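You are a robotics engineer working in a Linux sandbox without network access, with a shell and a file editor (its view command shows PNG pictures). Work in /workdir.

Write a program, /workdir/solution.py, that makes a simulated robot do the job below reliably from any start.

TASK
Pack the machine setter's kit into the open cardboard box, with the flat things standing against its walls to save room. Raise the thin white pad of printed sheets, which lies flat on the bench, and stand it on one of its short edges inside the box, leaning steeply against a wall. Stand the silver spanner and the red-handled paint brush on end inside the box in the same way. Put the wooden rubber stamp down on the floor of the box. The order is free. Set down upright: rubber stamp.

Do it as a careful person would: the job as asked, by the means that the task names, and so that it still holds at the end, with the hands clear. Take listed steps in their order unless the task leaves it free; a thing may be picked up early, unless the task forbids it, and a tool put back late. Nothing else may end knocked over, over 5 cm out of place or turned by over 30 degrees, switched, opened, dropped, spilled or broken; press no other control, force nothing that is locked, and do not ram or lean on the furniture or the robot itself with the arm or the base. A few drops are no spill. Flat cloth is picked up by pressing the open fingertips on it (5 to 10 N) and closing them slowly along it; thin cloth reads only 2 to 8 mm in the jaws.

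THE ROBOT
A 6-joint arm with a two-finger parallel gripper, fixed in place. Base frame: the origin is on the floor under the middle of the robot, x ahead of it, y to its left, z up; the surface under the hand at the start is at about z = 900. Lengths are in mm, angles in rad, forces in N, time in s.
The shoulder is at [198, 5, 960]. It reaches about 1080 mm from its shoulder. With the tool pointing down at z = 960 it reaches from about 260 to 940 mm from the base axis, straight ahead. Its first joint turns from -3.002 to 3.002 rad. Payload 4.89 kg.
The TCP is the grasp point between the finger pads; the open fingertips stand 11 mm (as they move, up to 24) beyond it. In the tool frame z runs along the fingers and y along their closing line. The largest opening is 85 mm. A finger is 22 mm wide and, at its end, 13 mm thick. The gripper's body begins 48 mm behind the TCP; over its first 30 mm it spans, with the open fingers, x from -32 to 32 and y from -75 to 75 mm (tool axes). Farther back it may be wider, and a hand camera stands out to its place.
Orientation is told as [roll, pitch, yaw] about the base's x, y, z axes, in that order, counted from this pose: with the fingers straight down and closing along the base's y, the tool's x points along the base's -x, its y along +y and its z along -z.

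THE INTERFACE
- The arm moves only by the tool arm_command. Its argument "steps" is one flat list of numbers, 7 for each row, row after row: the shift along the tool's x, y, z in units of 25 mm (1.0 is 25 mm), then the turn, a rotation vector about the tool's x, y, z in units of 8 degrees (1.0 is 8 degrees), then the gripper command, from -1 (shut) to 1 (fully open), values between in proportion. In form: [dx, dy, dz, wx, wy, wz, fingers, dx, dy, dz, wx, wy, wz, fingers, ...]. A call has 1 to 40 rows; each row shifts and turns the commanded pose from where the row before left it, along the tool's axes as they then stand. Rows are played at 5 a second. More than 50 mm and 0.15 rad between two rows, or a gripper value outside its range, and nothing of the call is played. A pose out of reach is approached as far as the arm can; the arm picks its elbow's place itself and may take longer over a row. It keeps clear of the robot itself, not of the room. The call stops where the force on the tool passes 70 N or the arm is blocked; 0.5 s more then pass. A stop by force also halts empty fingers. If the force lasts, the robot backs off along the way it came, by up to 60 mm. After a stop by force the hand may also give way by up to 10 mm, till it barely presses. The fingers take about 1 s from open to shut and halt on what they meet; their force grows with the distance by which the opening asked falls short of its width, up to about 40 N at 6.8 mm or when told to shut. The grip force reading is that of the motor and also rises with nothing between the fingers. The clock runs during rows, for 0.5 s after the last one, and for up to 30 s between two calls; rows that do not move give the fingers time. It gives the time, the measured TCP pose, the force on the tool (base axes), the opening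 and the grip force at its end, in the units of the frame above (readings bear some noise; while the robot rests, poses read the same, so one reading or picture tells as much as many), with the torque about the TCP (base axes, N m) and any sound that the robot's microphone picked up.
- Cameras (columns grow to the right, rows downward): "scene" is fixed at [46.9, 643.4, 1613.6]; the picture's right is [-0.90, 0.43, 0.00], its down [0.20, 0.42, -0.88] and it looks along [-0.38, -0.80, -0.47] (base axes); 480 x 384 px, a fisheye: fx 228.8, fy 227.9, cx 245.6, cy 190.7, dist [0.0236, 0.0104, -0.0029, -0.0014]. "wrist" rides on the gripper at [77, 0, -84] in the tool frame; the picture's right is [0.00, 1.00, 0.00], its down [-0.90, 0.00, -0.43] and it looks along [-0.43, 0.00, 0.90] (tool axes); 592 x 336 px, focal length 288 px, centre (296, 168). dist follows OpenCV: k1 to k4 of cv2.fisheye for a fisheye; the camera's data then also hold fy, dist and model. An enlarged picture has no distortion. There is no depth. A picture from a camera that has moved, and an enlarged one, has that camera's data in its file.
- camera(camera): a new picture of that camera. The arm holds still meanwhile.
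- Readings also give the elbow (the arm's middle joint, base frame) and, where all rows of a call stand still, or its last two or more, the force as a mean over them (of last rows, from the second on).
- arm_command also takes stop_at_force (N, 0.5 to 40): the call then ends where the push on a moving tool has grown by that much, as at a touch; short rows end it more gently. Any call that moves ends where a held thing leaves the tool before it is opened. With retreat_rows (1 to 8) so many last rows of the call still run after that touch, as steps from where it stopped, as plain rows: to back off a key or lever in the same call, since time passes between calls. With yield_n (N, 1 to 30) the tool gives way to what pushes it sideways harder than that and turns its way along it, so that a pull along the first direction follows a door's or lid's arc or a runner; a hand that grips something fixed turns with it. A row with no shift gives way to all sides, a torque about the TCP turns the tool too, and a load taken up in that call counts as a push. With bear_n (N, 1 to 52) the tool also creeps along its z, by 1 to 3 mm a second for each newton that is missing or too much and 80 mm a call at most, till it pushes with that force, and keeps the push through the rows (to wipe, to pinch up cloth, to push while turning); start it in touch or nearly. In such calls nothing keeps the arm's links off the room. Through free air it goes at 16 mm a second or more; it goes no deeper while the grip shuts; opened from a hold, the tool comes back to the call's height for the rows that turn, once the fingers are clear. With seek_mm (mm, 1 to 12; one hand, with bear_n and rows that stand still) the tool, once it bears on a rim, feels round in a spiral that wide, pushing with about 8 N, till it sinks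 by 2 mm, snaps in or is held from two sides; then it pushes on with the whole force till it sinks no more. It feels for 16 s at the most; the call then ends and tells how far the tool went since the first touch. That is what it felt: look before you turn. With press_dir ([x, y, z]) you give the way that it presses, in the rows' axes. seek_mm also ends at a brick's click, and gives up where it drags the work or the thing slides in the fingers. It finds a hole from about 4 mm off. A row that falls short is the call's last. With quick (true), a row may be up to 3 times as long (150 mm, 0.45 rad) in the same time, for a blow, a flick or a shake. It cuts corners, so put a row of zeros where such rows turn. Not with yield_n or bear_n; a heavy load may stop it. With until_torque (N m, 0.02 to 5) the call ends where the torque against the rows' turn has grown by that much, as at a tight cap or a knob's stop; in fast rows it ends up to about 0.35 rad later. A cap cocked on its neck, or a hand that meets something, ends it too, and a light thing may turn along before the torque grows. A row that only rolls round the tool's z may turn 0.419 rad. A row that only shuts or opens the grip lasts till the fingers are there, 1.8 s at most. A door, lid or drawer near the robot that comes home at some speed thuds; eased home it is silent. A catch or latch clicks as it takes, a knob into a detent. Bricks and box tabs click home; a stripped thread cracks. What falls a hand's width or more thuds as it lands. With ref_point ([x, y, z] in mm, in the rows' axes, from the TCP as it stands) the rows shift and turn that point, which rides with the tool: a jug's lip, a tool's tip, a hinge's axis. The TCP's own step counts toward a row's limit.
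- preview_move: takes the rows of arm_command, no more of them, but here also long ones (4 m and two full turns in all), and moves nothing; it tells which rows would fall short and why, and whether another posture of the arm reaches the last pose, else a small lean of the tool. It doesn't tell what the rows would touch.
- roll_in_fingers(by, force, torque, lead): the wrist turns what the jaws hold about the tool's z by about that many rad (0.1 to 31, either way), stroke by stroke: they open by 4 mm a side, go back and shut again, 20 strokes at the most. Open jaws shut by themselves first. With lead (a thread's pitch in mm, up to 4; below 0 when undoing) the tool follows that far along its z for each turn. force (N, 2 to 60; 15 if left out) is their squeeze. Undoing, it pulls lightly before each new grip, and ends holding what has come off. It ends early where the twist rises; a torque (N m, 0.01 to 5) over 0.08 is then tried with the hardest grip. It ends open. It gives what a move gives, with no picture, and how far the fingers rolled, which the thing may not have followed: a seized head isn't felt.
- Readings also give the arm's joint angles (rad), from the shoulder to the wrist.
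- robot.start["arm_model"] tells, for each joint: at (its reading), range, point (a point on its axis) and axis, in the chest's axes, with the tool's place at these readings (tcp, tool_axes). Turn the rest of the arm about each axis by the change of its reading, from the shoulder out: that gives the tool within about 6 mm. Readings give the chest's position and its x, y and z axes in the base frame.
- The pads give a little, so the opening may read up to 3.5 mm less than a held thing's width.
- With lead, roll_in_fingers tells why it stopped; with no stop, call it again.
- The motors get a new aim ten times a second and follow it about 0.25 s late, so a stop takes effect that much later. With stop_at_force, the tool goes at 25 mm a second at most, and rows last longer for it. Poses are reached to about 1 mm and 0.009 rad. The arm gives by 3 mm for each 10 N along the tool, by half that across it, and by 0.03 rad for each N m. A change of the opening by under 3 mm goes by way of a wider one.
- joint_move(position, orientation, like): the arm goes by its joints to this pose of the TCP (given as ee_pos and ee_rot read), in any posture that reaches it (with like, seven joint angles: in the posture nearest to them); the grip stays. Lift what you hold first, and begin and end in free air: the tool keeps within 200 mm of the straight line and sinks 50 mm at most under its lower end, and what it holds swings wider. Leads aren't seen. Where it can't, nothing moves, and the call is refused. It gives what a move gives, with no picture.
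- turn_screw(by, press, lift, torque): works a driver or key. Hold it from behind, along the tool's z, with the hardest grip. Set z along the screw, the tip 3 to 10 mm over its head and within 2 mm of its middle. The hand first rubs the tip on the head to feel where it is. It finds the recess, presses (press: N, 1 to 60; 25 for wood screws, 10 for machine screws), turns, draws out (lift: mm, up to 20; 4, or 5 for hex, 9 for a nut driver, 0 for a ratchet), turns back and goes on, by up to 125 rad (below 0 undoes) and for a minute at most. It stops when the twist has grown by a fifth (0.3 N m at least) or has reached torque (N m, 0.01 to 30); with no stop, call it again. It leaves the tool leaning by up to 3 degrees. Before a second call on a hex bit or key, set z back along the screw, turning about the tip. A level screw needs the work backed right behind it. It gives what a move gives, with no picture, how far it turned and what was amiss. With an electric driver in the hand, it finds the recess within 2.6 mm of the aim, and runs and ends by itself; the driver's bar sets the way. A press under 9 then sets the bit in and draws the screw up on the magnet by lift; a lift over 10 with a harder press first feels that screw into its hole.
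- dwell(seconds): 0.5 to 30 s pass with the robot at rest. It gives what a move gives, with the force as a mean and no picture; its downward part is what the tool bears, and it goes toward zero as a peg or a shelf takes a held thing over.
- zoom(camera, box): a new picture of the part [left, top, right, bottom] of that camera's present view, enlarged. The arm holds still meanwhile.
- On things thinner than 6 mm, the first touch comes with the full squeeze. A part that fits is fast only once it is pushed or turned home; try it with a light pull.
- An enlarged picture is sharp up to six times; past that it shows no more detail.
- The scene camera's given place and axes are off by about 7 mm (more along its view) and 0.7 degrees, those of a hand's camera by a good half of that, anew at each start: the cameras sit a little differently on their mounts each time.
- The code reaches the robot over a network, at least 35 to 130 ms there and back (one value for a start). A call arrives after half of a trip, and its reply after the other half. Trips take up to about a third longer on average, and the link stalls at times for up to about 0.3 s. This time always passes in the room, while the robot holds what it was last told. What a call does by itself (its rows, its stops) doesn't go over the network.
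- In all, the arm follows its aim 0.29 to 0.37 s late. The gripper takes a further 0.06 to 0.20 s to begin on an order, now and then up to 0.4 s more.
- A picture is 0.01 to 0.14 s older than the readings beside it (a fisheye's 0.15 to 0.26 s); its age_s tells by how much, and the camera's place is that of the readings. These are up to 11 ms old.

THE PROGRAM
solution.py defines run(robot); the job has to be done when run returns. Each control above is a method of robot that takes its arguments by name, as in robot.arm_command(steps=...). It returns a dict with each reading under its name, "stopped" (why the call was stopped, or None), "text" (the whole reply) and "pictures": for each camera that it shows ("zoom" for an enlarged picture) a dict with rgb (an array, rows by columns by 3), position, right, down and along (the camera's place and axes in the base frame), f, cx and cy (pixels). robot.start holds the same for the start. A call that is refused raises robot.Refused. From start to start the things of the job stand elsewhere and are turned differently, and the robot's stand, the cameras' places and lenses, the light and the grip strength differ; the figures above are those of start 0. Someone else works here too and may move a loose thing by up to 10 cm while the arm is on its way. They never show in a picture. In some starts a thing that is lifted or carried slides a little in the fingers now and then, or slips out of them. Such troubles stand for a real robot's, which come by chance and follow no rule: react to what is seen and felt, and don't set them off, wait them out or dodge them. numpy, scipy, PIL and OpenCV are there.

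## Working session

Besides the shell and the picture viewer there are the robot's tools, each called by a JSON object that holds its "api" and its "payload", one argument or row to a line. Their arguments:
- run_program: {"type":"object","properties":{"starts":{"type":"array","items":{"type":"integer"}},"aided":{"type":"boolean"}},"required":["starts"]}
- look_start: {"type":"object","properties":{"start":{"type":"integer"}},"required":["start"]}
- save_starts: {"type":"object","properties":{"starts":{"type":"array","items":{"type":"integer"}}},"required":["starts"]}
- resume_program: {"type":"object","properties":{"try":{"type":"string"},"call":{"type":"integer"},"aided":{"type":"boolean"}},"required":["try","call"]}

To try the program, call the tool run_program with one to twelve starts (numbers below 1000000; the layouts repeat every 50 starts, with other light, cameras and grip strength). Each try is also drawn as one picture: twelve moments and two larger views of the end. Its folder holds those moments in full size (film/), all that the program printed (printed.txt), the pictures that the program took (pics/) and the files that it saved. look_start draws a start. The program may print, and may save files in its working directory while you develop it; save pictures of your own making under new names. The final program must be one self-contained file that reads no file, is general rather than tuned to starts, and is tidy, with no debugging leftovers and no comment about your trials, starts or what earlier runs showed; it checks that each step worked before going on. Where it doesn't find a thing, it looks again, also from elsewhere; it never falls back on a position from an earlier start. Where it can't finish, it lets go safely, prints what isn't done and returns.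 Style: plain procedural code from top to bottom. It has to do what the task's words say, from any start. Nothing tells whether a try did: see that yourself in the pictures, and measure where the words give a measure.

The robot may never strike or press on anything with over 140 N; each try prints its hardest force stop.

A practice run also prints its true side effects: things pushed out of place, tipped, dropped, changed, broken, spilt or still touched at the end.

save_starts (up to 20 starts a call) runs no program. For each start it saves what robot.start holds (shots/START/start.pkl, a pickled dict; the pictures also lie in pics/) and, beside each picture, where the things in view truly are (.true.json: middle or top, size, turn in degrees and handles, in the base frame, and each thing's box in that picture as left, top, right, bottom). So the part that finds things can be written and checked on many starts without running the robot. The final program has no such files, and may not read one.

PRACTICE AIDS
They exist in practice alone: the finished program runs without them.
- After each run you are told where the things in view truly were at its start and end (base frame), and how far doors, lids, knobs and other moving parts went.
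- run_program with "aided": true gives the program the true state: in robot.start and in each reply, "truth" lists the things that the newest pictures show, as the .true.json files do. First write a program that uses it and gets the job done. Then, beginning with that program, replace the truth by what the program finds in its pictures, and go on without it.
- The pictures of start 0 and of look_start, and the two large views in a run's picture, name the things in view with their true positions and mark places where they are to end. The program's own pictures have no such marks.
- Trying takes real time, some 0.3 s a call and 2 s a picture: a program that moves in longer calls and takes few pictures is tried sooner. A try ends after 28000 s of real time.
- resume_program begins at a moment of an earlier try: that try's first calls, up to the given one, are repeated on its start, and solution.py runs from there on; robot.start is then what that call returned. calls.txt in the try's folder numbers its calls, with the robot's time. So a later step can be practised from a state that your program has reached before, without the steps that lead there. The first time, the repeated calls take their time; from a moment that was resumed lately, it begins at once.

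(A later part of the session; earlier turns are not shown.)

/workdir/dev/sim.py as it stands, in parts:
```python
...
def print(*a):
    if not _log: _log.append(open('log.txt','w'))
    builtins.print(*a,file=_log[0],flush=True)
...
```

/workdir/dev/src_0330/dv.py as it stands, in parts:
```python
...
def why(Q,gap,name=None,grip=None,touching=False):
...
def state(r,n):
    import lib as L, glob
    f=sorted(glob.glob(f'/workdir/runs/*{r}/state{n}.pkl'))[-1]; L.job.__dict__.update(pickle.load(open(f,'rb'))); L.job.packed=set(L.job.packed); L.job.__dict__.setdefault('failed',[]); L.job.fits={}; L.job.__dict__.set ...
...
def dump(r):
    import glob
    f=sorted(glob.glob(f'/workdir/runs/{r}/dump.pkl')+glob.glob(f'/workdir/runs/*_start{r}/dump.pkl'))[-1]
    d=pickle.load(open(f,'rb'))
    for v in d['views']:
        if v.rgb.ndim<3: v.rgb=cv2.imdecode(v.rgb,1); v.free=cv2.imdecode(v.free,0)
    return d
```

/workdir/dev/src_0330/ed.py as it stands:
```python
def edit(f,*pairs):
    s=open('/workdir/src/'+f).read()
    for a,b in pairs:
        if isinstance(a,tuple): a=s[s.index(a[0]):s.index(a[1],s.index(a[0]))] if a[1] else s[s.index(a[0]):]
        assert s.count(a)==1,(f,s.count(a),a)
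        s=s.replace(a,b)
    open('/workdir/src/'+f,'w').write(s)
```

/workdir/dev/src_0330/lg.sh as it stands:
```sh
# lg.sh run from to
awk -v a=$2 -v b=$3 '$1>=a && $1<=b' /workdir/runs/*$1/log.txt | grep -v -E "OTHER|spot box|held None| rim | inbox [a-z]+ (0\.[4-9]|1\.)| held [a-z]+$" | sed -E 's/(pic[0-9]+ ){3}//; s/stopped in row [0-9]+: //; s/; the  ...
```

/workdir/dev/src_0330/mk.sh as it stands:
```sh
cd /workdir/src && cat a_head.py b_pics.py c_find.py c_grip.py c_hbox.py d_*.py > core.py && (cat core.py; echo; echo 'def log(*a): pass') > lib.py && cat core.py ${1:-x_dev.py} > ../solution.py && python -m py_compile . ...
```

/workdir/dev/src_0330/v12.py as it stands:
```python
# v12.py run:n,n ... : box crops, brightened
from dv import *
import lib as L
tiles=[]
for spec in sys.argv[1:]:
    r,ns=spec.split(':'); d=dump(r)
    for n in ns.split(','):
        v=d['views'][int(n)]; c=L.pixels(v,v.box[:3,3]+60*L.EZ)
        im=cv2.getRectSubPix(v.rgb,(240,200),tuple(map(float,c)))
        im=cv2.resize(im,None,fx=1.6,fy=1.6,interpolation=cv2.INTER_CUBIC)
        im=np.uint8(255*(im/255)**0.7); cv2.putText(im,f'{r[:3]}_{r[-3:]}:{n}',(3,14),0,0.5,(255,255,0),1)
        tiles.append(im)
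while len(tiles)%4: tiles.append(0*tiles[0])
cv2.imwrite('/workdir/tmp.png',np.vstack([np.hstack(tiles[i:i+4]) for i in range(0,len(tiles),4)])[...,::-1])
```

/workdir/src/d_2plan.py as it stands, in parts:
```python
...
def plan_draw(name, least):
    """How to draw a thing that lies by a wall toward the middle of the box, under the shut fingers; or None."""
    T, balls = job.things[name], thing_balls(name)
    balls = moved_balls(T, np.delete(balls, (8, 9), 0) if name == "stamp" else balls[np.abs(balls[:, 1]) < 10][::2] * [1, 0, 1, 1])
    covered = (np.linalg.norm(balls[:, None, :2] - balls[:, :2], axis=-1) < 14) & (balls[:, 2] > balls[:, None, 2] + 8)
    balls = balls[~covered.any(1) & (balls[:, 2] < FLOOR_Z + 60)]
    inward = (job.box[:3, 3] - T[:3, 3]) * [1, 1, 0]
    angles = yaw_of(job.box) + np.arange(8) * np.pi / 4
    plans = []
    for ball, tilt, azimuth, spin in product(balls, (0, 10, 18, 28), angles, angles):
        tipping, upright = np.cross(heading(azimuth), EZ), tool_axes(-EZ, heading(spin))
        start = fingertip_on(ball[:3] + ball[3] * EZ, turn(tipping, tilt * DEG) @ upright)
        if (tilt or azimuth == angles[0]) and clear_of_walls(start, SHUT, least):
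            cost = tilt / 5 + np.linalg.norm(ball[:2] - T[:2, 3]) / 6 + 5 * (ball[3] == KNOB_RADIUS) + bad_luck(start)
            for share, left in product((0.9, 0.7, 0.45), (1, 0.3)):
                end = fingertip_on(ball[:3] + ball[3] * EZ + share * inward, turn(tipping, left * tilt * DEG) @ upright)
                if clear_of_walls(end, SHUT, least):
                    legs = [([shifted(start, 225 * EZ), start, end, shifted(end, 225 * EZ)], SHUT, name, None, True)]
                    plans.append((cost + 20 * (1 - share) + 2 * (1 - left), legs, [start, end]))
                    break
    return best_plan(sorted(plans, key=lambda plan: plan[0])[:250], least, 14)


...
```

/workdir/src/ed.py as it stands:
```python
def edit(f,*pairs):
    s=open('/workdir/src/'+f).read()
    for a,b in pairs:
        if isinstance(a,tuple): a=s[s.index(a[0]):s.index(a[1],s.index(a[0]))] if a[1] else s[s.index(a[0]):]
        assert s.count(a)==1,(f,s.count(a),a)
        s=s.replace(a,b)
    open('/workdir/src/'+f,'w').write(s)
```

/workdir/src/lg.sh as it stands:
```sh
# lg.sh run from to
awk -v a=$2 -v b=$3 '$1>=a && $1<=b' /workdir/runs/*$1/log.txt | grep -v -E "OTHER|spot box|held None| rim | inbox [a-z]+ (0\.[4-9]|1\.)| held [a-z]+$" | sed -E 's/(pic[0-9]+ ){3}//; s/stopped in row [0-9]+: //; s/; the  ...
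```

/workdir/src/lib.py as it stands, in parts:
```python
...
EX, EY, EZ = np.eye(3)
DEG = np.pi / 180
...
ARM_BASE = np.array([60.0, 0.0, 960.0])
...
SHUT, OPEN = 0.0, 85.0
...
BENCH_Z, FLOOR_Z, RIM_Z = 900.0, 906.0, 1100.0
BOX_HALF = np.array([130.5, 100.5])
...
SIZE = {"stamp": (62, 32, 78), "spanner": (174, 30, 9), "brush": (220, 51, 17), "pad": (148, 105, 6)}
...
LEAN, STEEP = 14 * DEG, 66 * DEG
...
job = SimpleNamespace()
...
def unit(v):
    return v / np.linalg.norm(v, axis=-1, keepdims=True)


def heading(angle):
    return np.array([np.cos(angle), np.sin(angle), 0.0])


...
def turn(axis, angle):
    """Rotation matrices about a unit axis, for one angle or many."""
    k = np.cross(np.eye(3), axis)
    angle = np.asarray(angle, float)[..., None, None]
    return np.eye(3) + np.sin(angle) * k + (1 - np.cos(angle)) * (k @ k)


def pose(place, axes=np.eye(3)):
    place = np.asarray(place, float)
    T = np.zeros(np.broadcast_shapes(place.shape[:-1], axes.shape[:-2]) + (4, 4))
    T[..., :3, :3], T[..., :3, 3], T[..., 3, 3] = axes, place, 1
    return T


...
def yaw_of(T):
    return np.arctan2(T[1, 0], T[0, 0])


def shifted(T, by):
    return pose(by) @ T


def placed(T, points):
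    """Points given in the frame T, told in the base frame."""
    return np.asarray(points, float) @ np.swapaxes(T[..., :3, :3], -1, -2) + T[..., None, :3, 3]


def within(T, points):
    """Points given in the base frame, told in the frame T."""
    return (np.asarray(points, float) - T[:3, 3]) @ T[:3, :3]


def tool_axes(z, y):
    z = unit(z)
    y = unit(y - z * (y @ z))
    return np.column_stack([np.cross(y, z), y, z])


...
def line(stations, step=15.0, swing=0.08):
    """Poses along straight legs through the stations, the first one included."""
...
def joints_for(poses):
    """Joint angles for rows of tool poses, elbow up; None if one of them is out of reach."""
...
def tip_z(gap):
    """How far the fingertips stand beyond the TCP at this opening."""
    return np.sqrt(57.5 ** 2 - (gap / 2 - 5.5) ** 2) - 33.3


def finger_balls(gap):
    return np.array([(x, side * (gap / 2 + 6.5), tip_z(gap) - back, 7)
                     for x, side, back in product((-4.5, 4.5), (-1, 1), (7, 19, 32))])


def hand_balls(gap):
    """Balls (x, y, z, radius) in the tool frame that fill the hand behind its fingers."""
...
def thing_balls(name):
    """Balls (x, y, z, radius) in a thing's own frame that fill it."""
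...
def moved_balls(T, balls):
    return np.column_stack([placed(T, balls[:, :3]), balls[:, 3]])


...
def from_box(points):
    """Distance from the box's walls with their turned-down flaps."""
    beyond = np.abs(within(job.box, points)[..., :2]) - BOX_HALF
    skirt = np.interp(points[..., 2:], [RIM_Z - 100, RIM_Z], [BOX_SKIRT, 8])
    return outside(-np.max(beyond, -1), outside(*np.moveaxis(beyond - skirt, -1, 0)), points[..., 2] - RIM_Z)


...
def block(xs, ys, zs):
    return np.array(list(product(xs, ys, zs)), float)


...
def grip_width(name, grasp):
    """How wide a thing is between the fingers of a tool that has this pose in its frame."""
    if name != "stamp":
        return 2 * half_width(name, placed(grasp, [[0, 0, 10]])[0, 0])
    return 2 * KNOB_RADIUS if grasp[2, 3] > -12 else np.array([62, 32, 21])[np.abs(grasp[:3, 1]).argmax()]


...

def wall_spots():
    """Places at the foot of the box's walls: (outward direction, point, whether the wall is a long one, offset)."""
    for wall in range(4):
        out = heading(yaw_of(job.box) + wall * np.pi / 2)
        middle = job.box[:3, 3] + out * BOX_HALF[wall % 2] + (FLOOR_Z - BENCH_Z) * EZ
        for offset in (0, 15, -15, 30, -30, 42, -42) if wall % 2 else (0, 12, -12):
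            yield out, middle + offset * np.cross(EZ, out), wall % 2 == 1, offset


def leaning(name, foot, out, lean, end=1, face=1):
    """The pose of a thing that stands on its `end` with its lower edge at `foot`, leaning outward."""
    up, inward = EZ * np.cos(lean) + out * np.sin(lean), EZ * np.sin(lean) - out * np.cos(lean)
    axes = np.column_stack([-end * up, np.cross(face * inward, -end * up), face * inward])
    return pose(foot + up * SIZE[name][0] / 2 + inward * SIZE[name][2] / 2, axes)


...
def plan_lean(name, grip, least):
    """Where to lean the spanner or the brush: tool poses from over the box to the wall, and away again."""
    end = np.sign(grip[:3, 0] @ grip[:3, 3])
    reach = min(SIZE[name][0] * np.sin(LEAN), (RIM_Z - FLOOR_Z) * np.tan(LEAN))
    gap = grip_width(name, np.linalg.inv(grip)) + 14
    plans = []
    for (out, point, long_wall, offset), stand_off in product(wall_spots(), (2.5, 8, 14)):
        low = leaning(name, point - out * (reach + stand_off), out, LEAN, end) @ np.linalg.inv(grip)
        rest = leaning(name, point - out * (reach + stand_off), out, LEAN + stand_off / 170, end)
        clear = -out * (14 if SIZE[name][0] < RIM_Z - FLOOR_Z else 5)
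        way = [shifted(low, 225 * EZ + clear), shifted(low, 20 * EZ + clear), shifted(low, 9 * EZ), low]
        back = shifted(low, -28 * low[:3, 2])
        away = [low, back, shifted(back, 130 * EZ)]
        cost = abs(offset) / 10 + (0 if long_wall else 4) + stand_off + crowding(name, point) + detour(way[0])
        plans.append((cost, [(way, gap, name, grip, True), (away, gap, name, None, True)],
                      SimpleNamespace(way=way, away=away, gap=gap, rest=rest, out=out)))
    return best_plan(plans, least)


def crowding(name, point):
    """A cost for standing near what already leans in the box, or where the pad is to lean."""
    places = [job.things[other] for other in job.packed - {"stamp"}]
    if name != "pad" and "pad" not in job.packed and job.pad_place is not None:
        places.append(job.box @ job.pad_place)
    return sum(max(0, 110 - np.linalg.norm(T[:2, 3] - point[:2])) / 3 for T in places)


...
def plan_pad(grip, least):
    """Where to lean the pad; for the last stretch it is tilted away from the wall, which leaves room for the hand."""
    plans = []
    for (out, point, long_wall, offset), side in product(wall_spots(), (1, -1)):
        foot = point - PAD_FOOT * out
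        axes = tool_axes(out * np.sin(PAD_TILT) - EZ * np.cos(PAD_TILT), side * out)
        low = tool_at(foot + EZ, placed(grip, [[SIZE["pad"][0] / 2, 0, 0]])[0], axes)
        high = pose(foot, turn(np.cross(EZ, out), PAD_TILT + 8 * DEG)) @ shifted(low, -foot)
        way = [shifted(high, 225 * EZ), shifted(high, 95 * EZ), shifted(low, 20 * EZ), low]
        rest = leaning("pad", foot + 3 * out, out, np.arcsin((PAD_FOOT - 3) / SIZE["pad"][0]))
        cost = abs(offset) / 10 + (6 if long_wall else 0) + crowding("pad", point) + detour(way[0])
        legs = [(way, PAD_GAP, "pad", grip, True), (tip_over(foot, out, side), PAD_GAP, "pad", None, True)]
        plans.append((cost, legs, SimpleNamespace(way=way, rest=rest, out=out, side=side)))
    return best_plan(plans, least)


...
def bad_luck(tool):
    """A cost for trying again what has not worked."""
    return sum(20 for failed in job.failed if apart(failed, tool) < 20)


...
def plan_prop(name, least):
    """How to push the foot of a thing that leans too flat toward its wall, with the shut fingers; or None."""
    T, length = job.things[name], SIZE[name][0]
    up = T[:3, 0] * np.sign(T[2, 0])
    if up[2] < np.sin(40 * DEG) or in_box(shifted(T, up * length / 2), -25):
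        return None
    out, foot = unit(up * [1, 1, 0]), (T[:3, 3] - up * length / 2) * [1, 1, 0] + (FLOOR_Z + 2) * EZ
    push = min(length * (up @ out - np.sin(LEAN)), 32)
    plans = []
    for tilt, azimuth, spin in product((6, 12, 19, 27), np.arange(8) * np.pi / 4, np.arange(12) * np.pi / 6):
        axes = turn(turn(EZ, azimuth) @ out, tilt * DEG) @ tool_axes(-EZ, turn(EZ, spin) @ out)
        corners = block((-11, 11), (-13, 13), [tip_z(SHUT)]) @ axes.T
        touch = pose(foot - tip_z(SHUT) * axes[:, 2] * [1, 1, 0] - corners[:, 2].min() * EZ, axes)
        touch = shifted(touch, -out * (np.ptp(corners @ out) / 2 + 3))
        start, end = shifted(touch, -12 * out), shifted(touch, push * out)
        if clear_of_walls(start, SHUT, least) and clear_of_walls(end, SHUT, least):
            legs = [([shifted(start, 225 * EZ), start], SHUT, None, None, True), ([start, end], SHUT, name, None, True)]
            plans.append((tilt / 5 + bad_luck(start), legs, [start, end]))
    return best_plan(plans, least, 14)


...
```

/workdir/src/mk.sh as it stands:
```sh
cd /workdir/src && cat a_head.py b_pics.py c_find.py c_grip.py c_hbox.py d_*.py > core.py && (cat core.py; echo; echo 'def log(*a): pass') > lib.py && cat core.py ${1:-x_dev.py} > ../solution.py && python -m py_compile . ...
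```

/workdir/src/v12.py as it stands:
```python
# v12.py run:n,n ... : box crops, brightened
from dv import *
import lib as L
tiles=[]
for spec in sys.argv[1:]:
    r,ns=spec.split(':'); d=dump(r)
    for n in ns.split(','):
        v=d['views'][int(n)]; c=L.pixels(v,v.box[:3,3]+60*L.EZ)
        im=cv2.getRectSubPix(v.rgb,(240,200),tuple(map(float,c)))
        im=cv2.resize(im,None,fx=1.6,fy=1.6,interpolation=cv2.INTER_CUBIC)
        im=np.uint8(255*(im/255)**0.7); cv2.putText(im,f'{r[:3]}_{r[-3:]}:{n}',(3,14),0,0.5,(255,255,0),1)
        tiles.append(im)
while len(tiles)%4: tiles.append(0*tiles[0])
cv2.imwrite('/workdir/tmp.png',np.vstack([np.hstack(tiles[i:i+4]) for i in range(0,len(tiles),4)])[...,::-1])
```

View /workdir/tmp1.png

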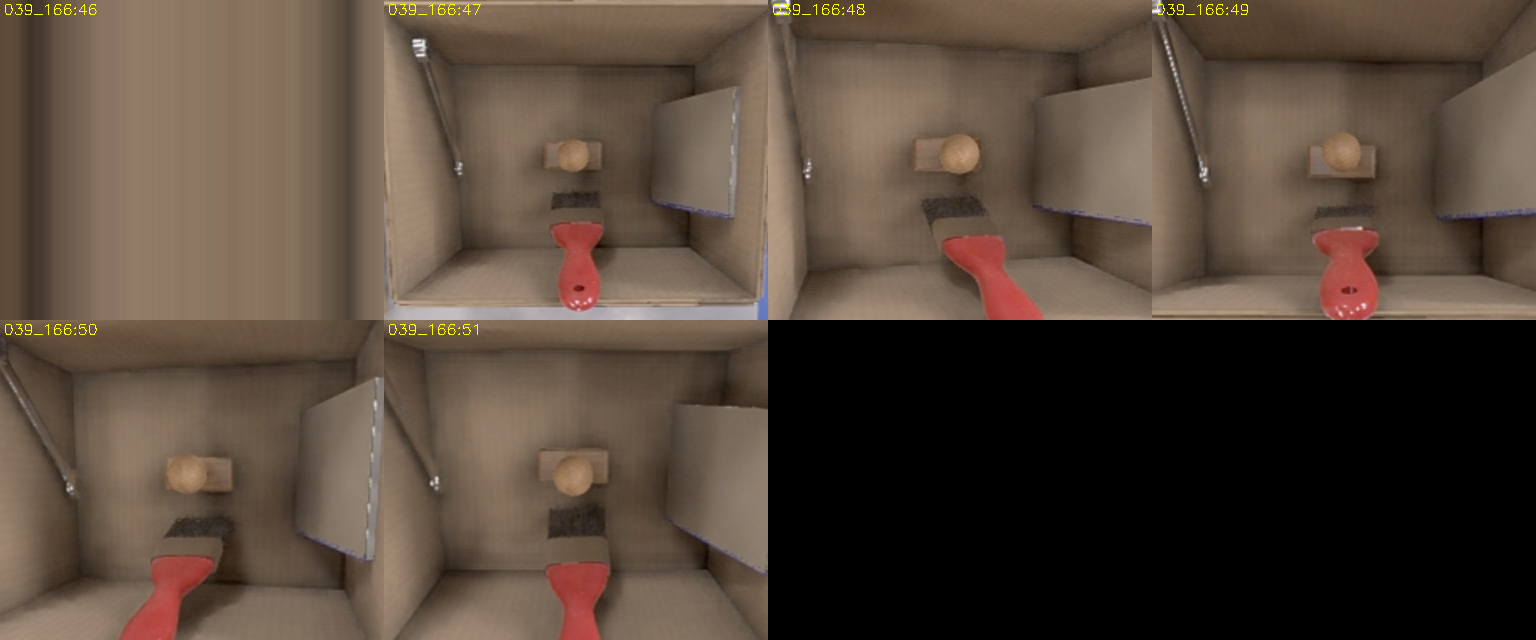

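View /workdir/tmp.png

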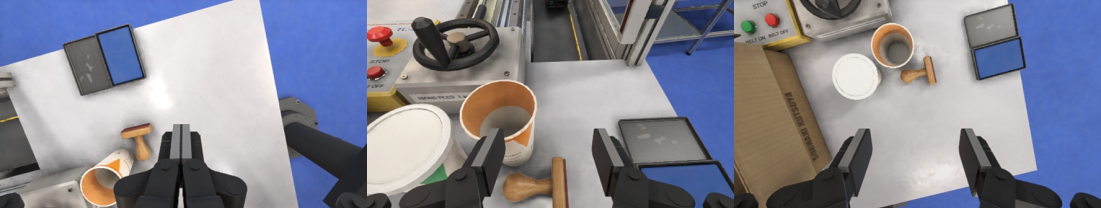

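```bash
cd /workdir/src; sh lg.sh 039_start168 555 640 | cut -c1-200; python - <<'E'
from dv import *
d=dump('039_start168'); print(len(d['views']))
E
cat dv.py; cat t30.py; cat v15.py
```

```text
 557 call189 STOP the held thing left the tool [] rows 33 p [592.7, 497.4, 1043.2] w 0.0 held spanner since 13.6
 557 call189 SLIP spanner [25.9 -0.5 53. ] -> [ 43.7 80.8 163.8] w 0.0 tilt 1 since 13.6 z 1043.2
 557 setback spanner the spanner slipped out of the fingers call189
 560 MOVED spanner [529. 629. 971.] 157.00 -> [534. 609. 904.] 153.00 tilt 1 pic48
 560 spot spanner 0.85 [532.9 609.4 904.5 y152.9] err [1.1 0.1] -0.1 tilt 1 pic48
 560 move spanner take call192
 569 spot spanner 0.99 [533.7 609.1 904.5 y153.4] err [0.3 0. ] 0.4 tilt 1 pic49
 577 touch 0.11
 582 shut 12.90 12.60
 585 grip 0.95 [-0.8 1.7 -1.3 0. ] 5.49 pic50 inhand [24.6 -0.7 51.1] model [25.8 -2.9 50.8] tilt 1 model 0
 600 over pic51 inhand [24.9 -1.5 51.3] model [25.8 -2.9 50.8] tilt 77 model 76 call204
 600 grip 0.80 [ 0.8 1.5 -2.1 -0. ] 5.81 pic51 inhand [24.9 -1.5 51.3] model [25.8 -2.9 50.8] tilt 77 model 76
 607 grip 0.71 [ 1.2 1. -1.9 -0. ] 5.77 pic52 inhand [25.2 -0.7 51.4] model [25.8 -2.9 50.8] tilt 77 model 76
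 617 floor True -0.55
 617 grip 0.90 [ 1. 1.1 -1.6 -0. ] 5.42 pic53 inhand [25. -0.8 51.3] model [25.4 -2.9 50.4] tilt 77 model 76
 629 MOVED spanner [ 488. -148. 991.] 0.00 -> [ 480. -147. 989.] -2.00 tilt 71 pic54
 629 END {'brush', 'spanner', 'pad', 'stamp'}
 629 cpu 178.04
 629 TRUE {'pad': (106, [906.0, 1050.0]), 'spanner': (71, [905.0, 1073.0]), 'brush': (76, [905.0, 1122.0]), 'stamp': (0, [906.0, 9
55
import sys,pickle,time
sys.path.insert(0,'/workdir/src')
import numpy as np, cv2
NAMES={"pad of moulding recipe sheets":"pad","open cardboard box":"box","carton":"floor","spanner":"spanner","paint brush":"brush","rubber stamp":"stamp"}
def load(n,job):
    d=pickle.load(open(f'/workdir/data/cal{n}.pkl','rb'))
    job.__dict__.update(camera_fix=d['fix'],calibrated=True,things={},bench=d['bench'],bench_ends=d['ends'],width=0,held=None)
    import lib; lib.balance_white(d['views'])
    tr={}
    for v in d['views']:
        for t in v.truth or []:
            if t['name'] in NAMES: tr[NAMES[t['name']]]=t
    return d['views'],d['pts'],tr
def why(Q,gap,name=None,grip=None,touching=False):
    import lib as L
    if Q is None: return 'unreachable'
    poses,corners=L.arm_frames(Q); links,lr=L.link_balls(corners)
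    hand,tips=L.hand_balls(gap),L.finger_balls(gap)
    if grip is not None: tips=np.vstack([tips,L.moved_balls(grip,L.thing_balls(name))])
    balls=np.vstack([tips,hand]); points=np.concatenate([L.placed(poses,balls[:,:3]),links],1)
    radii=np.concatenate([balls[:,3],lr]); out=[]
    for k,f in (('bench',L.from_bench(points)),('box',L.from_box(points)),('mast',L.from_mast(points)),('other',L.from_others(points,name))):
        f=f-radii
        if touching and k in('bench','box'): f[:,:len(tips)]=np.inf
        i,j=np.unravel_index(f.argmin(),f.shape)
        out.append((f[i,j],f"{k} {f[i,j]:.0f} row {i}/{len(Q)} {balls[j].round() if j<len(balls) else 'link%d'%(j-len(balls))} at {L.within(L.job.bench,points[i,j]).round()}"))
    return min(out)[1]+f' total {L.room_at(Q,gap,name,grip,touching).min():.0f}'
def state(r,n):
    import lib as L, glob
    f=sorted(glob.glob(f'/workdir/runs/*{r}/state{n}.pkl'))[-1]; L.job.__dict__.update(pickle.load(open(f,'rb'))); L.job.packed=set(L.job.packed); L.job.__dict__.setdefault('failed',[]); L.job.fits={}; L.job.__dict__.setdefault('pad_place',None)
def setup(n):
    import lib as L; job=L.job
    views,pts,tr=load(n,job)
    t=tr.get('floor') or tr['box']; c=t.get('centre',t.get('top')); job.box=L.flat_pose(c[0],c[1],900,np.radians(t['yaw']))
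    job.things={k:L.flat_pose(*tr[k]['centre'],np.radians(tr[k]['yaw'])) for k in L.SIZE}; job.packed=set(); job.failed=[]; job.pad_place=None; job.lost=set(); job.fits={}
    points=pts[(pts[:,2]>910)&L.on_bench(pts,-12)]; job.points=points[L.cKDTree(points).query(points,14)[0][:,-1]<9]
    job.points=job.points[(L.from_box(job.points)>25)&(np.abs(L.within(job.box,job.points)[:,:2])>L.BOX_HALF).any(1)]
    L.map_clutter()
    return views,tr
def dump(r):
    import glob
    f=sorted(glob.glob(f'/workdir/runs/{r}/dump.pkl')+glob.glob(f'/workdir/runs/*_start{r}/dump.pkl'))[-1]
    d=pickle.load(open(f,'rb'))
    for v in d['views']:
        if v.rgb.ndim<3: v.rgb=cv2.imdecode(v.rgb,1); v.free=cv2.imdecode(v.free,0)
    return d
from dv import *
from lib import *
r,n,name=sys.argv[1:4]
state(r,n); job.failed=job.failed
T=job.things[name]; print('thing',within(job.box,T[:3,3]).round(),(job.box[:3,:3].T@T[:3,:3]).round(2).T.tolist(),job.packed)
t0=time.time(); m=next_move(name); print(m and m[0],time.time()-t0)
if m and m[0] in('shift','take'):
    tool=T@m[1]; gap=open_for(name,m[1],in_box(T)); print(within(job.box,tool[:3,3]).round(),(job.box[:3,:3].T@tool[:3,:3]).round(2).T.tolist(),gap)
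    print(why(joints_for(line([tool,shifted(tool,225*EZ)])),gap,name,None,True),'fingers',(from_box(placed(tool,finger_balls(gap)[:,:3]))-7).min())
if m and m[0]=='draw':
    tool=m[1][0]; print(within(job.box,tool[:3,3]).round(),(job.box[:3,:3].T@tool[:3,:3]).round(2).T.tolist())
    print(why(joints_for(line([tool,shifted(tool,225*EZ)])),0,name,None,True))
if m is None:
    t0=time.time(); u=plan_unpack(name); print('unpack',u and u[0],time.time()-t0)
# top view plan of a state: clutter, box, things
from dv import *
from lib import *
def plan_pic(sc=0.55):
    im=np.full((int(620*sc),int(1900*sc),3),255,np.uint8)
    def P(p):
        q=within(job.bench,p); return np.int32(np.stack([(950-q[...,1])*sc,(520-q[...,0])*sc],-1))
    pts=job.points[np.argsort(job.points[:,2])]
    for p,z in zip(P(pts),pts[:,2]): cv2.circle(im,tuple(map(int,p)),1,(int(min(255,(z-900)*1.5)),100,255-int(min(255,(z-900)*1.5))),-1)
    cv2.polylines(im,[P(placed(job.box,np.array([(-1,-1,0),(1,-1,0),(1,1,0),(-1,1,0)])*[*BOX_HALF,0]))],True,(120,80,0),2)
    for n,T in job.things.items():
        for b in moved_balls(T,thing_balls(n)): cv2.circle(im,tuple(map(int,P(b[:3]))),int(b[3]*sc),(0,150,0),1)
    cv2.line(im,(0,int(520*sc)),(2000,int(520*sc)),(0,0,0),1); cv2.circle(im,tuple(map(int,P(ARM_BASE))),5,(0,0,0),-1)
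    return im
if __name__=='__main__':
    ims=[]
    for a in sys.argv[1:]:
        state(*a.split(':')) if ':' in a else setup(a); ims.append(plan_pic()); print(a,'base',within(job.bench,ARM_BASE).round(),{n:(within(job.bench,T[:3,3]).round()[:2],round(np.linalg.norm(T[:2,3]-ARM_BASE[:2]))) for n,T in job.things.items()})
    cv2.imwrite('/workdir/tmp.png',np.vstack(ims)[...,::-1])
```

```bash
cd /workdir/src; sh lg.sh 039_start168 100 260 | cut -c1-160 | grep -v "spot\|touch"; python v12.py 039_start168:30,31,47,54
```

```text
 104 over pic18 inhand [ 1.5 1.4 19.8] model [-0.4 -0.3 20.8] tilt 3 model 0 call43
 117 floor True -0.10
 128 MOVED stamp [ 578. -166. 1171.] 173.00 -> [ 580. -168. 945.] 173.00 tilt 0 pic19
 128 move brush take call50
 154 shut 30.40 27.34
 158 call60 STOP the held thing left the tool [] rows 5 p [433.1, 521.2, 991.9] w 0.0 held brush since 3.7
 158 call60 SLIP brush [47.2 2.3 65.6] -> [ -0.7 -1.2 112.4] w 0.0 tilt 0 since 3.7 z 991.9
 158 setback brush the brush slipped out of the fingers call60
 162 MOVED brush [509. 547. 908.] 21.00 -> [503. 548. 908.] 19.00 tilt 0 pic21
 162 move brush take call63
 181 shut 0.00 27.34
 181 miss True 3.45 [0.5, -0.4, 0.2]
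 186 MOVED brush [503. 548. 908.] 19.00 -> [538. 461. 908.] 18.00 tilt 0 pic23
 190 move brush take call75
 207 shut 30.60 27.34
 211 grip 0.84 [-1.1 0. 2.1 0.4] 4.58 pic26 inhand [48.9 0.4 67.5] model [46. 0.1 64.7] tilt 0 model 0
 229 call86 SLIP brush [48.9 0.4 67.5] -> [44.4 0.5 71.9] w 30.6 tilt 80 since 21.6 z 1319.4
 229 over pic27 inhand [44.4 0.5 71.9] model [46. 0.1 64.7] tilt 80 model 76 call87
 229 grip 0.86 [3.2 0.2 2. 0.5] 9.79 pic27 inhand [44.4 0.5 71.9] model [46. 0.1 64.7] tilt 80 model 76
 232 over pic28 inhand [44.6 0.1 71.2] model [44.9 -0.7 68.6] tilt 77 model 76 call89
 237 grip 0.81 [ 0. -0.1 -0. 0. ] 1.16 pic29 inhand [44.5 0.3 71.7] model [44.9 -0.7 68.6] tilt 77 model 76
 248 floor True 1.85
 248 grip 0.87 [-0. -0.7 -1.4 0.1] 3.62 pic30 inhand [45. 1. 71.6] model [46.2 -0.7 69.9] tilt 77 model 76
 259 MOVED brush [ 676. -169. 1014.] 175.00 -> [ 680. -169. 1013.] 176.00 tilt 76 pic31
 259 move pad slide call99
```

View /workdir/tmp.png

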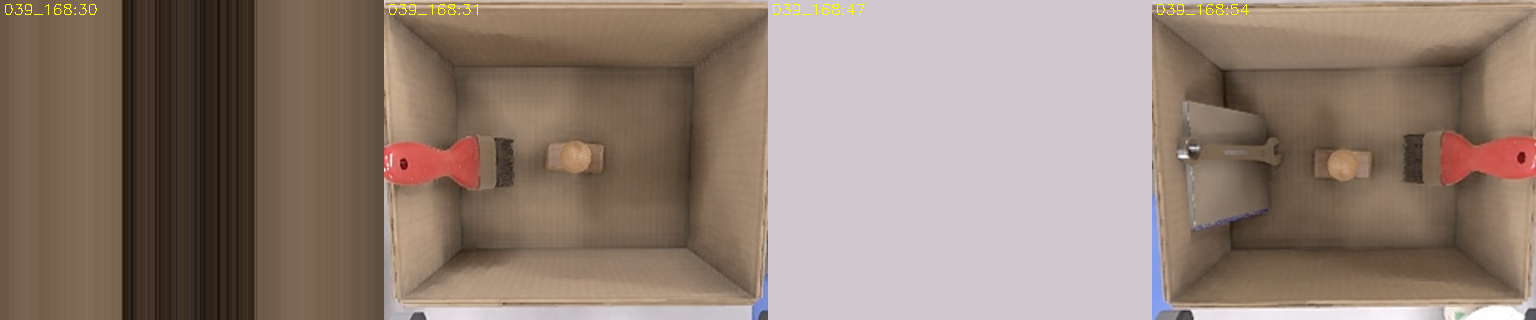

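```bash
cd /workdir/src; cat > q.py <<'E'
from dv import *
from lib import *
import lib as L
state('039_start168',204)
print({k:within(job.box,T[:3,3]).round() for k,T in job.things.items()}, job.box[:3,3], np.degrees(yaw_of(job.box)), within(job.box,ARM_BASE).round())
name,grip='spanner',job.grip
end = np.sign(grip[:3, 0] @ grip[:3, 3])
reach = min(SIZE[name][0] * np.sin(LEAN), (RIM_Z - FLOOR_Z) * np.tan(LEAN))
gap = grip_width(name, np.linalg.inv(grip)) + 14
for (out, point, long_wall, offset), stand_off in product(wall_spots(), (2.5,  14)):
        low = leaning(name, point - out * (reach + stand_off), out, LEAN, end) @ np.linalg.inv(grip)
        clear = -out * (14 if SIZE[name][0] < RIM_Z - FLOOR_Z else 5)
        way = [shifted(low, 225 * EZ + clear), shifted(low, 20 * EZ + clear), shifted(low, 9 * EZ), low]
        back = shifted(low, -28 * low[:3, 2])
        away = [low, back, shifted(back, 130 * EZ)]
        if abs(offset) in (0,42,12): print(within(job.box,point).round()[:2],stand_off,round(crowding(name,point)),why(joints_for(line(way)),gap,name,grip,True)[:70],'|',why(joints_for(line(away)),gap,name,None,True)[:50])
E
python q.py
```

```text
{'stamp': array([-1., -4., 45.]), 'spanner': array([-96., 767.,   4.]), 'brush': array([102.,   1., 114.]), 'pad': array([-111.,   -4.,   78.])} [ 576.7336958  -162.70511943  900.        ] -3.975928792260239 [-527.  126.   60.]
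[130.  -0.] 2.5 27 other -10 row 16/18 [-37.  -6.  -2.   4.] at [ 320. -175.  181.] total | other -2 row 0/12 [ -4. -20.  17.   7.] at [ 304. 
[130.  -0.] 14 27 other -9 row 17/18 [57. -5. 77.  4.] at [ 279. -171.   51.] total -9 | other 1 row 0/12 [ -4. -20.  17.   7.] at [ 293. -
[130.  12.] 2.5 26 other -9 row 16/18 [ -4. -20.  17.   7.] at [ 305. -176.  146.] total  | other -9 row 0/12 [ -4. -20.  17.   7.] at [ 305. 
[130.  12.] 14 26 other -8 row 17/18 [57. -1. 77.  4.] at [ 280. -155.   51.] total -8 | other -3 row 0/12 [ -4. -20.  17.   7.] at [ 294. 
[131. -12.] 2.5 26 other -10 row 15/18 [57. -5. 77.  4.] at [ 283. -183.   66.] total -10 | other -8 row 0/12 [-4. 20. 17.  7.] at [ 306. -160
[131. -12.] 14 26 other -9 row 17/18 [57. -5. 77.  4.] at [ 278. -183.   51.] total -9 | other -2 row 0/12 [-4. 20. 17.  7.] at [ 294. -159
[ -0. 101.] 2.5 0 box 5 row 14/18 [ 82.   0. -97.  22.] at [ 191. -237.  198.] total 5 | box 2 row 2/12 [ 82.   0. -97.  22.] at [ 191. -23
[ -0. 101.] 14 0 box -7 row 14/18 [ 82.   0. -97.  22.] at [ 191. -248.  198.] total -7 | box -9 row 2/12 [ 82.   0. -97.  22.] at [ 191. -2
[-42. 101.] 2.5 0 box 5 row 14/18 [ 82.   0. -97.  22.] at [ 150. -234.  198.] total 5 | box 2 row 2/12 [ 82.   0. -97.  22.] at [ 150. -23
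[-42. 101.] 14 0 box -7 row 14/18 [ 82.   0. -97.  22.] at [ 149. -245.  198.] total -7 | box -9 row 2/12 [ 82.   0. -97.  22.] at [ 149. -2
[ 42. 100.] 2.5 0 box 5 row 14/18 [ 82.   0. -97.  22.] at [ 233. -239.  198.] total 5 | box 2 row 2/12 [ 82.   0. -97.  22.] at [ 233. -24
[ 42. 100.] 14 0 box -7 row 14/18 [ 82.   0. -97.  22.] at [ 232. -251.  198.] total -7 | box -9 row 2/12 [ 82.   0. -97.  22.] at [ 232. -2
[-130.    0.] 2.5 30 other 1 row 17/18 [ 89.  -9. 104.   4.] at [ 116. -151.   11.] total 1 | other 11 row 0/12 [ -4. -20.  17.   7.] at [  93. 
[-130.    0.] 14 30 other 12 row 17/18 [ 89.  -9. 104.   4.] at [ 128. -152.   11.] total  | box 22 row 0/12 [  0.  63. -44.  13.] at [ 138. -2
[-130.  -12.] 2.5 30 other 1 row 17/18 [79. -3. 95.  4.] at [ 112. -169.   25.] total 1 | box 10 row 0/12 [  0.  63. -44.  13.] at [ 126. -2
[-130.  -12.] 14 30 box 10 row 16/18 [  0.  63. -44.  13.] at [ 137. -236.  193.] total 10 | box 10 row 0/12 [  0.  63. -44.  13.] at [ 137. -2
[-130.   12.] 2.5 28 other 1 row 17/18 [ 89.  -9. 104.   4.] at [ 117. -139.   11.] total 1 | other 11 row 0/12 [ -4. -20.  17.   7.] at [  93. 
[-130.   12.] 14 28 other 12 row 17/18 [ 89.  -9. 104.   4.] at [ 129. -140.   11.] total  | box 15 row 0/12 [  0. -63. -58.  13.] at [155. -87
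[   0. -101.] 2.5 0 box 5 row 14/18 [ 82.   0. -97.  22.] at [205. -90. 198.] total 5 | box 2 row 2/12 [ 82.   0. -97.  22.] at [205. -87.
[   0. -101.] 14 0 box -7 row 14/18 [ 82.   0. -97.  22.] at [206. -78. 198.] total -7 | box -9 row 2/12 [ 82.   0. -97.  22.] at [206. -76
[  42. -100.] 2.5 0 other 5 row 17/18 [  0.  63. -72.  13.] at [ 304. -191.  206.] total 5 | box 2 row 2/12 [ 82.   0. -97.  22.] at [247. -90.
[  42. -100.] 14 0 box -7 row 14/18 [ 82.   0. -97.  22.] at [248. -81. 198.] total -7 | box -9 row 2/12 [ 82.   0. -97.  22.] at [248. -79
[ -42. -101.] 2.5 0 box 5 row 14/18 [ 82.   0. -97.  22.] at [163. -87. 198.] total 5 | box 2 row 2/12 [ 82.   0. -97.  22.] at [163. -84.
[ -42. -101.] 14 0 box -7 row 14/18 [ 82.   0. -97.  22.] at [164. -75. 198.] total -7 | box -9 row 2/12 [ 82.   0. -97.  22.] at [164. -73
```

```bash
cd /workdir/src; cat > q.py <<'E'
from ed import edit
edit('d_2plan.py',
('''    for (out, point, long_wall, offset), stand_off in product(wall_spots(), (2.5, 8, 14)):''','''    for (out, point, long_wall, offset), stand_off in product(wall_spots(name), (2.5, 8, 14)):'''),
('''    for (out, point, long_wall, offset), side in product(wall_spots(), (1, -1)):''','''    for (out, point, long_wall, offset), side in product(wall_spots(name), (1, -1)):'''),
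(('def wall_spots():','def leaning('),'''def wall_spots(name):
    """Free places at the foot of the walls: (outward direction, point, whether the wall is a long one, offset)."""
    for wall in range(4):
        out = heading(yaw_of(job.box) + wall * np.pi / 2)
        along, middle = np.cross(EZ, out), job.box[:3, 3] + out * BOX_HALF[wall % 2] + (FLOOR_Z - BENCH_Z) * EZ
        others = [moved_balls(job.things[other], thing_balls(other)) for other in job.packed - {"stamp", name}]
        taken = [(ball[:3] - middle) @ along for balls in others for ball in balls if (middle - ball[:3]) @ out < 35]
        for offset in (0, 15, -15, 30, -30, 42, -42) if wall % 2 else (0, 12, -12):
            if all(abs(offset - place) > SIZE[name][1] / 2 + 10 for place in taken):
                yield out, middle + offset * along, wall % 2 == 1, offset


'''),
('''    for tilt, azimuth, spin in product((6, 12, 19, 27), np.arange(8) * np.pi / 4, np.arange(12) * np.pi / 6):''',
'''    for tilt, azimuth, spin, aside in product((6, 12, 19, 27), np.arange(8) * np.pi / 4, np.arange(12) * np.pi / 6, (0, 7, -7)):'''),
('''        touch = shifted(touch, -out * (np.ptp(corners @ out) / 2 + 3))''','''        touch = shifted(touch, aside * np.cross(EZ, out) - out * (np.ptp(corners @ out) / 2 + 3))'''),
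('''plans.append((tilt / 5 + bad_luck(start), legs, [start, end]))''','''plans.append((tilt / 5 + abs(aside) + bad_luck(start), legs, [start, end]))'''),
)
E
python q.py; sh mk.sh; python t30.py 039_start166 202 spanner; cat > q.py <<'E'
from dv import *
from lib import *
import lib as L
state('039_start166',202)
name='spanner'
T, length = job.things[name], SIZE[name][0]
up = T[:3, 0] * np.sign(T[2, 0])
print(np.degrees(np.arcsin(up[2])),within(job.box,T[:3,3]-up*87),within(job.box,T[:3,3]+up*87), within(job.box,ARM_BASE))
for least in (5,0,-4):
    p=plan_prop(name,least); print(least,p and [within(job.box,t[:3,3]).round() for t in p], p and (job.box[:3,:3].T@p[0][:3,:3]).round(2).T.tolist())
E
python q.py
```

```text
thing [125. -41.  85.] [[-0.01, 0.68, -0.73], [-0.52, -0.63, -0.58], [-0.86, 0.37, 0.36]] {'brush', 'pad', 'stamp'}
47.268933152881026 [124.14620376  18.2909048   20.89628103] [126.3783104  -99.75709574 148.70742009] [-551.48837417   77.02155993   60.        ]
5 None None
0 None None
-4 None NoneTraceback (most recent call last):
  File "/workdir/src/t30.py", line 6, in <module>
    t0=time.time(); m=next_move(name); print(m and m[0],time.time()-t0)
                      ~~~~~~~~~^^^^^^
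  File "/workdir/src/lib.py", line 1965, in next_move
    if name in SLANT and (plan := plan_pad(pad_grip(1), 4)) is not None:
                                  ~~~~~~~~^^^^^^^^^^^^^^^^
  File "/workdir/src/lib.py", line 1647, in plan_pad
    for (out, point, long_wall, offset), side in product(wall_spots(name), (1, -1)):
                                                                    ^^^^
NameError: name 'name' is not defined
```

```bash
cd /workdir/src; sed -i 's/for (out, point, long_wall, offset), side in product(wall_spots(name), (1, -1)):/for (out, point, long_wall, offset), side in product(wall_spots("pad"), (1, -1)):/' d_2plan.py; sh mk.sh; cat > q.py <<'E'
from dv import *
from lib import *
import lib as L
state('039_start166',202)
name='spanner'
T, length = job.things[name], SIZE[name][0]
print({k:within(job.box,T[:3,3]).round() for k,T in job.things.items()})
for keep in (['stamp','pad','brush'],['stamp','pad'],['pad']):
  job.things={k:v for k,v in job.things.items() if k in keep+[name]}
  for least in (5,0,-4):
    t0=time.time();p=plan_prop(name,least); print(keep,least,p and [within(job.box,t[:3,3]).round() for t in p], p and (job.box[:3,:3].T@p[0][:3,:3]).round(2).T.tolist(),time.time()-t0)
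E
python q.py;  python t30.py 039_start166 202 spanner
```

```text
{'stamp': array([ 1., -5., 45.]), 'spanner': array([125., -41.,  85.]), 'brush': array([ -2.,  70., 114.]), 'pad': array([-113.,   -5.,   78.])}
['stamp', 'pad', 'brush'] 5 None None 0.57537841796875
['stamp', 'pad', 'brush'] 0 None None 0.5636422634124756
['stamp', 'pad', 'brush'] -4 None None 0.554297924041748
['stamp', 'pad'] 5 None None 0.5414960384368896
['stamp', 'pad'] 0 None None 0.532294511795044
['stamp', 'pad'] -4 None None 0.541431188583374
['pad'] 5 None None 0.5633125305175781
['pad'] 0 None None 0.695904016494751
['pad'] -4 None None 0.5492763519287109
thing [125. -41.  85.] [[-0.01, 0.68, -0.73], [-0.52, -0.63, -0.58], [-0.86, 0.37, 0.36]] {'pad', 'brush', 'stamp'}
None 2.236069917678833
unpack None 5.660375356674194
```

```bash
cd /workdir/src; cat > q2.py <<'E'
from ed import edit
edit('d_2plan.py',
('''    for tilt, azimuth, spin, aside in product((6, 12, 19, 27), np.arange(8) * np.pi / 4, np.arange(12) * np.pi / 6, (0, 7, -7)):''',
'''    angles = np.arange(12) * np.pi / 6
    for tilt, azimuth, spin, aside in product((6, 12, 19, 27, 34, 41), angles, angles, (0, 7, -7)):'''),
)
E
python q2.py; sh mk.sh; python q.py
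```

```text
{'stamp': array([ 1., -5., 45.]), 'spanner': array([125., -41.,  85.]), 'brush': array([ -2.,  70., 114.]), 'pad': array([-113.,   -5.,   78.])}
['stamp', 'pad', 'brush'] 5 None None 1.9785475730895996
['stamp', 'pad', 'brush'] 0 None None 1.7723681926727295
['stamp', 'pad', 'brush'] -4 None None 1.6424100399017334
['stamp', 'pad'] 5 None None 1.4790987968444824
['stamp', 'pad'] 0 None None 1.2568199634552002
['stamp', 'pad'] -4 None None 1.3261854648590088
['pad'] 5 None None 1.2034680843353271
['pad'] 0 None None 1.4087660312652588
['pad'] -4 None None 1.3622026443481445
```

```bash
cd /workdir/src; cat > q.py <<'E'
from dv import *
from lib import *
import lib as L
state('039_start166',202)
name='spanner'
T, length = job.things[name], SIZE[name][0]
up = T[:3, 0] * np.sign(T[2, 0])
out, foot = unit(up * [1, 1, 0]), (T[:3, 3] - up * length / 2) * [1, 1, 0] + (FLOOR_Z + 2) * EZ
push=32;R=[]
angles = np.arange(12) * np.pi / 6
def cl(tool):
    balls = np.vstack([finger_balls(0), hand_balls(0)]); d=from_box(placed(tool, balls[:, :3])) - balls[:, 3]; return d.min(),balls[d.argmin()].round()
for tilt, azimuth, spin, aside in product((6, 12, 19, 27, 34, 41), angles, angles, (0, 7, -7)):
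        axes = turn(turn(EZ, azimuth) @ out, tilt * DEG) @ tool_axes(-EZ, turn(EZ, spin) @ out)
        corners = block((-11, 11), (-13, 13), [tip_z(SHUT)]) @ axes.T
        touch = pose(foot - tip_z(SHUT) * axes[:, 2] * [1, 1, 0] - corners[:, 2].min() * EZ, axes)
        touch = shifted(touch, aside * np.cross(EZ, out) - out * (np.ptp(corners @ out) / 2 + 3))
        start, end = shifted(touch, -12 * out), shifted(touch, push * out)
        R.append((min(cl(start)[0],cl(end)[0]),tilt,round(azimuth/DEG),round(spin/DEG),aside,cl(start),cl(end),start,end))
R.sort(key=lambda r:-r[0])
for r in R[:8]: print(r[:7], why(joints_for(line([shifted(r[7],225*EZ),r[7]])),0,name,None,True))
E
python q.py
```

```text
(np.float64(4.0957836847242675), 41, 0, 300, -7, (np.float64(4.927607514174909), array([  0., -63., -44.,  13.])), (np.float64(4.0957836847242675), array([  0., -63., -44.,  13.]))) box -51 row 16/17 link26 at [ 68. -19. 157.] total -51
(np.float64(2.90476320164737), 41, 0, 240, -7, (np.float64(3.7365870310978835), array([  0., -63., -44.,  13.])), (np.float64(2.90476320164737), array([  0., -63., -44.,  13.]))) box -51 row 16/17 link26 at [ 68. -19. 157.] total -51
(np.float64(1.1591160713480662), 27, 30, 150, -7, (np.float64(1.7507541793406034), array([  0.,  63., -44.,  13.])), (np.float64(1.1591160713480662), array([  0.,  63., -44.,  13.]))) box -37 row 16/17 link24 at [  83. -149.  224.] total -37
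(np.float64(-2.902965295381364), 41, 0, 300, 0, (np.float64(-2.0711414659307508), array([  0., -63., -44.,  13.])), (np.float64(-2.902965295381364), array([  0., -63., -44.,  13.]))) box -58 row 16/17 link26 at [ 75. -20. 156.] total -58
(np.float64(-4.093985778458276), 41, 0, 240, 0, (np.float64(-3.262161949007691), array([  0., -63., -44.,  13.])), (np.float64(-4.093985778458276), array([  0., -63., -44.,  13.]))) box -58 row 16/17 link26 at [ 75. -20. 156.] total -58
(np.float64(-4.111212770700789), 27, 30, 180, -7, (np.float64(-4.111212770700789), array([  0.,  63., -44.,  13.])), (np.float64(2.8424204872019345), array([  0., -63., -86.,  13.]))) box -37 row 16/17 link24 at [  82. -151.  224.] total -37
(np.float64(-4.243548379931525), 27, 30, 180, 0, (np.float64(-4.243548379931525), array([  0.,  63., -44.,  13.])), (np.float64(-2.7856021685317103), array([-4., -6., 17.,  7.]))) box -38 row 16/17 link24 at [  90. -152.  223.] total -38
(np.float64(-4.823514897514997), 41, 0, 270, -7, (np.float64(-2.1318369505793697), array([  0., -63., -44.,  13.])), (np.float64(-4.823514897514997), array([ 82.,   0., -97.,  22.]))) box -51 row 16/17 link26 at [ 68. -23. 154.] total -51
```

```bash
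cd /workdir/src; cat > q2.py <<'E'
from ed import edit
edit('d_2plan.py',
('''product((6, 12, 19, 27, 34, 41), angles, angles, (0, 7, -7)):''','''product((6, 12, 19, 27, 35), angles, angles, (0, 7, -7)):'''),
('''    covered = (np.linalg.norm(balls[:, None, :2] - balls[:, :2], axis=-1) < 14) & (balls[:, 2] > balls[:, None, 2] + 8)
    balls = balls[~covered.any(1) & (balls[:, 2] < FLOOR_Z + 60)]
''','''    covered = (np.linalg.norm(balls[:, None, :2] - balls[:, :2], axis=-1) < 14) & (balls[:, 2] > balls[:, None, 2] + 8)
    balls = balls[~(covered.any(1) & (name == "stamp")) & (balls[:, 2] < FLOOR_Z + 70)]
'''),
)
E
python q2.py; sh mk.sh; python t30.py 039_start166 202 spanner; cat res.sh x_res.py x_res2.py
```

```text
thing [125. -41.  85.] [[-0.01, 0.68, -0.73], [-0.52, -0.63, -0.58], [-0.86, 0.37, 0.36]] {'stamp', 'pad', 'brush'}
None 6.03017520904541
unpack None 16.083848237991333
# res.sh run call [python line]: build a program that goes on from that state
(cat x_dev.py x_res2.py; echo "RES=('$1',$2); PRE='''$3'''") > /tmp/x.py; sh mk.sh /tmp/x.py

def _run(robot):
    job.__dict__.update(pickle.load(open('/workdir/runs/029_start123/state130.pkl','rb')),robot=robot); note(robot.start)
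    def bx(tag):
        r=robot.camera(camera='wrist'); t={NAMES.get(t['name']):t for t in r['truth']}
        r=robot.camera(camera='scene'); t.update({NAMES.get(t['name']):t for t in r['truth']})
        log(tag,*[(k[:2],t[k]['centre'],t[k]['tilt']) for k in ('box','pad','spanner') if k in t],within(job.box,job.tool[:3,3]),job.reply['ft_force'],job.width)
    plan=plan_place('pad',job.grip,10) or plan_place('pad',job.grip,3); bx('start')
    creep(plan.way[1],force=3); bx('w1'); creep(plan.way[2],force=3); bx('w2')
    creep(shifted(plan.way[-1],8*EZ),force=3) or feel_down(22,2.0); bx('floor')
    foot = job.tool[:3, 3] + job.tool[:3, 2] * (FLOOR_Z + 1 - job.tool[2, 3]) / job.tool[2, 2]; foot[2]=FLOOR_Z
    let_go(plan.rest, PAD_GAP); bx('open')
    for T in tip_over(foot, plan.out, plan.side)[1:]:
        go(T,step=5); bx('tip')
    print('\n'.join(DEV.lines).replace('.0,',',').replace('.0]',']'))

def _run(robot):
    job.__dict__.update(pickle.load(open('/workdir/runs/%s/state%d.pkl'%RES,'rb')),robot=robot); note(robot.start)
    job.__dict__.setdefault('box_shifted',False); job.lost=set(job.lost)
    exec(PRE,globals())
    print(pack_all())
```

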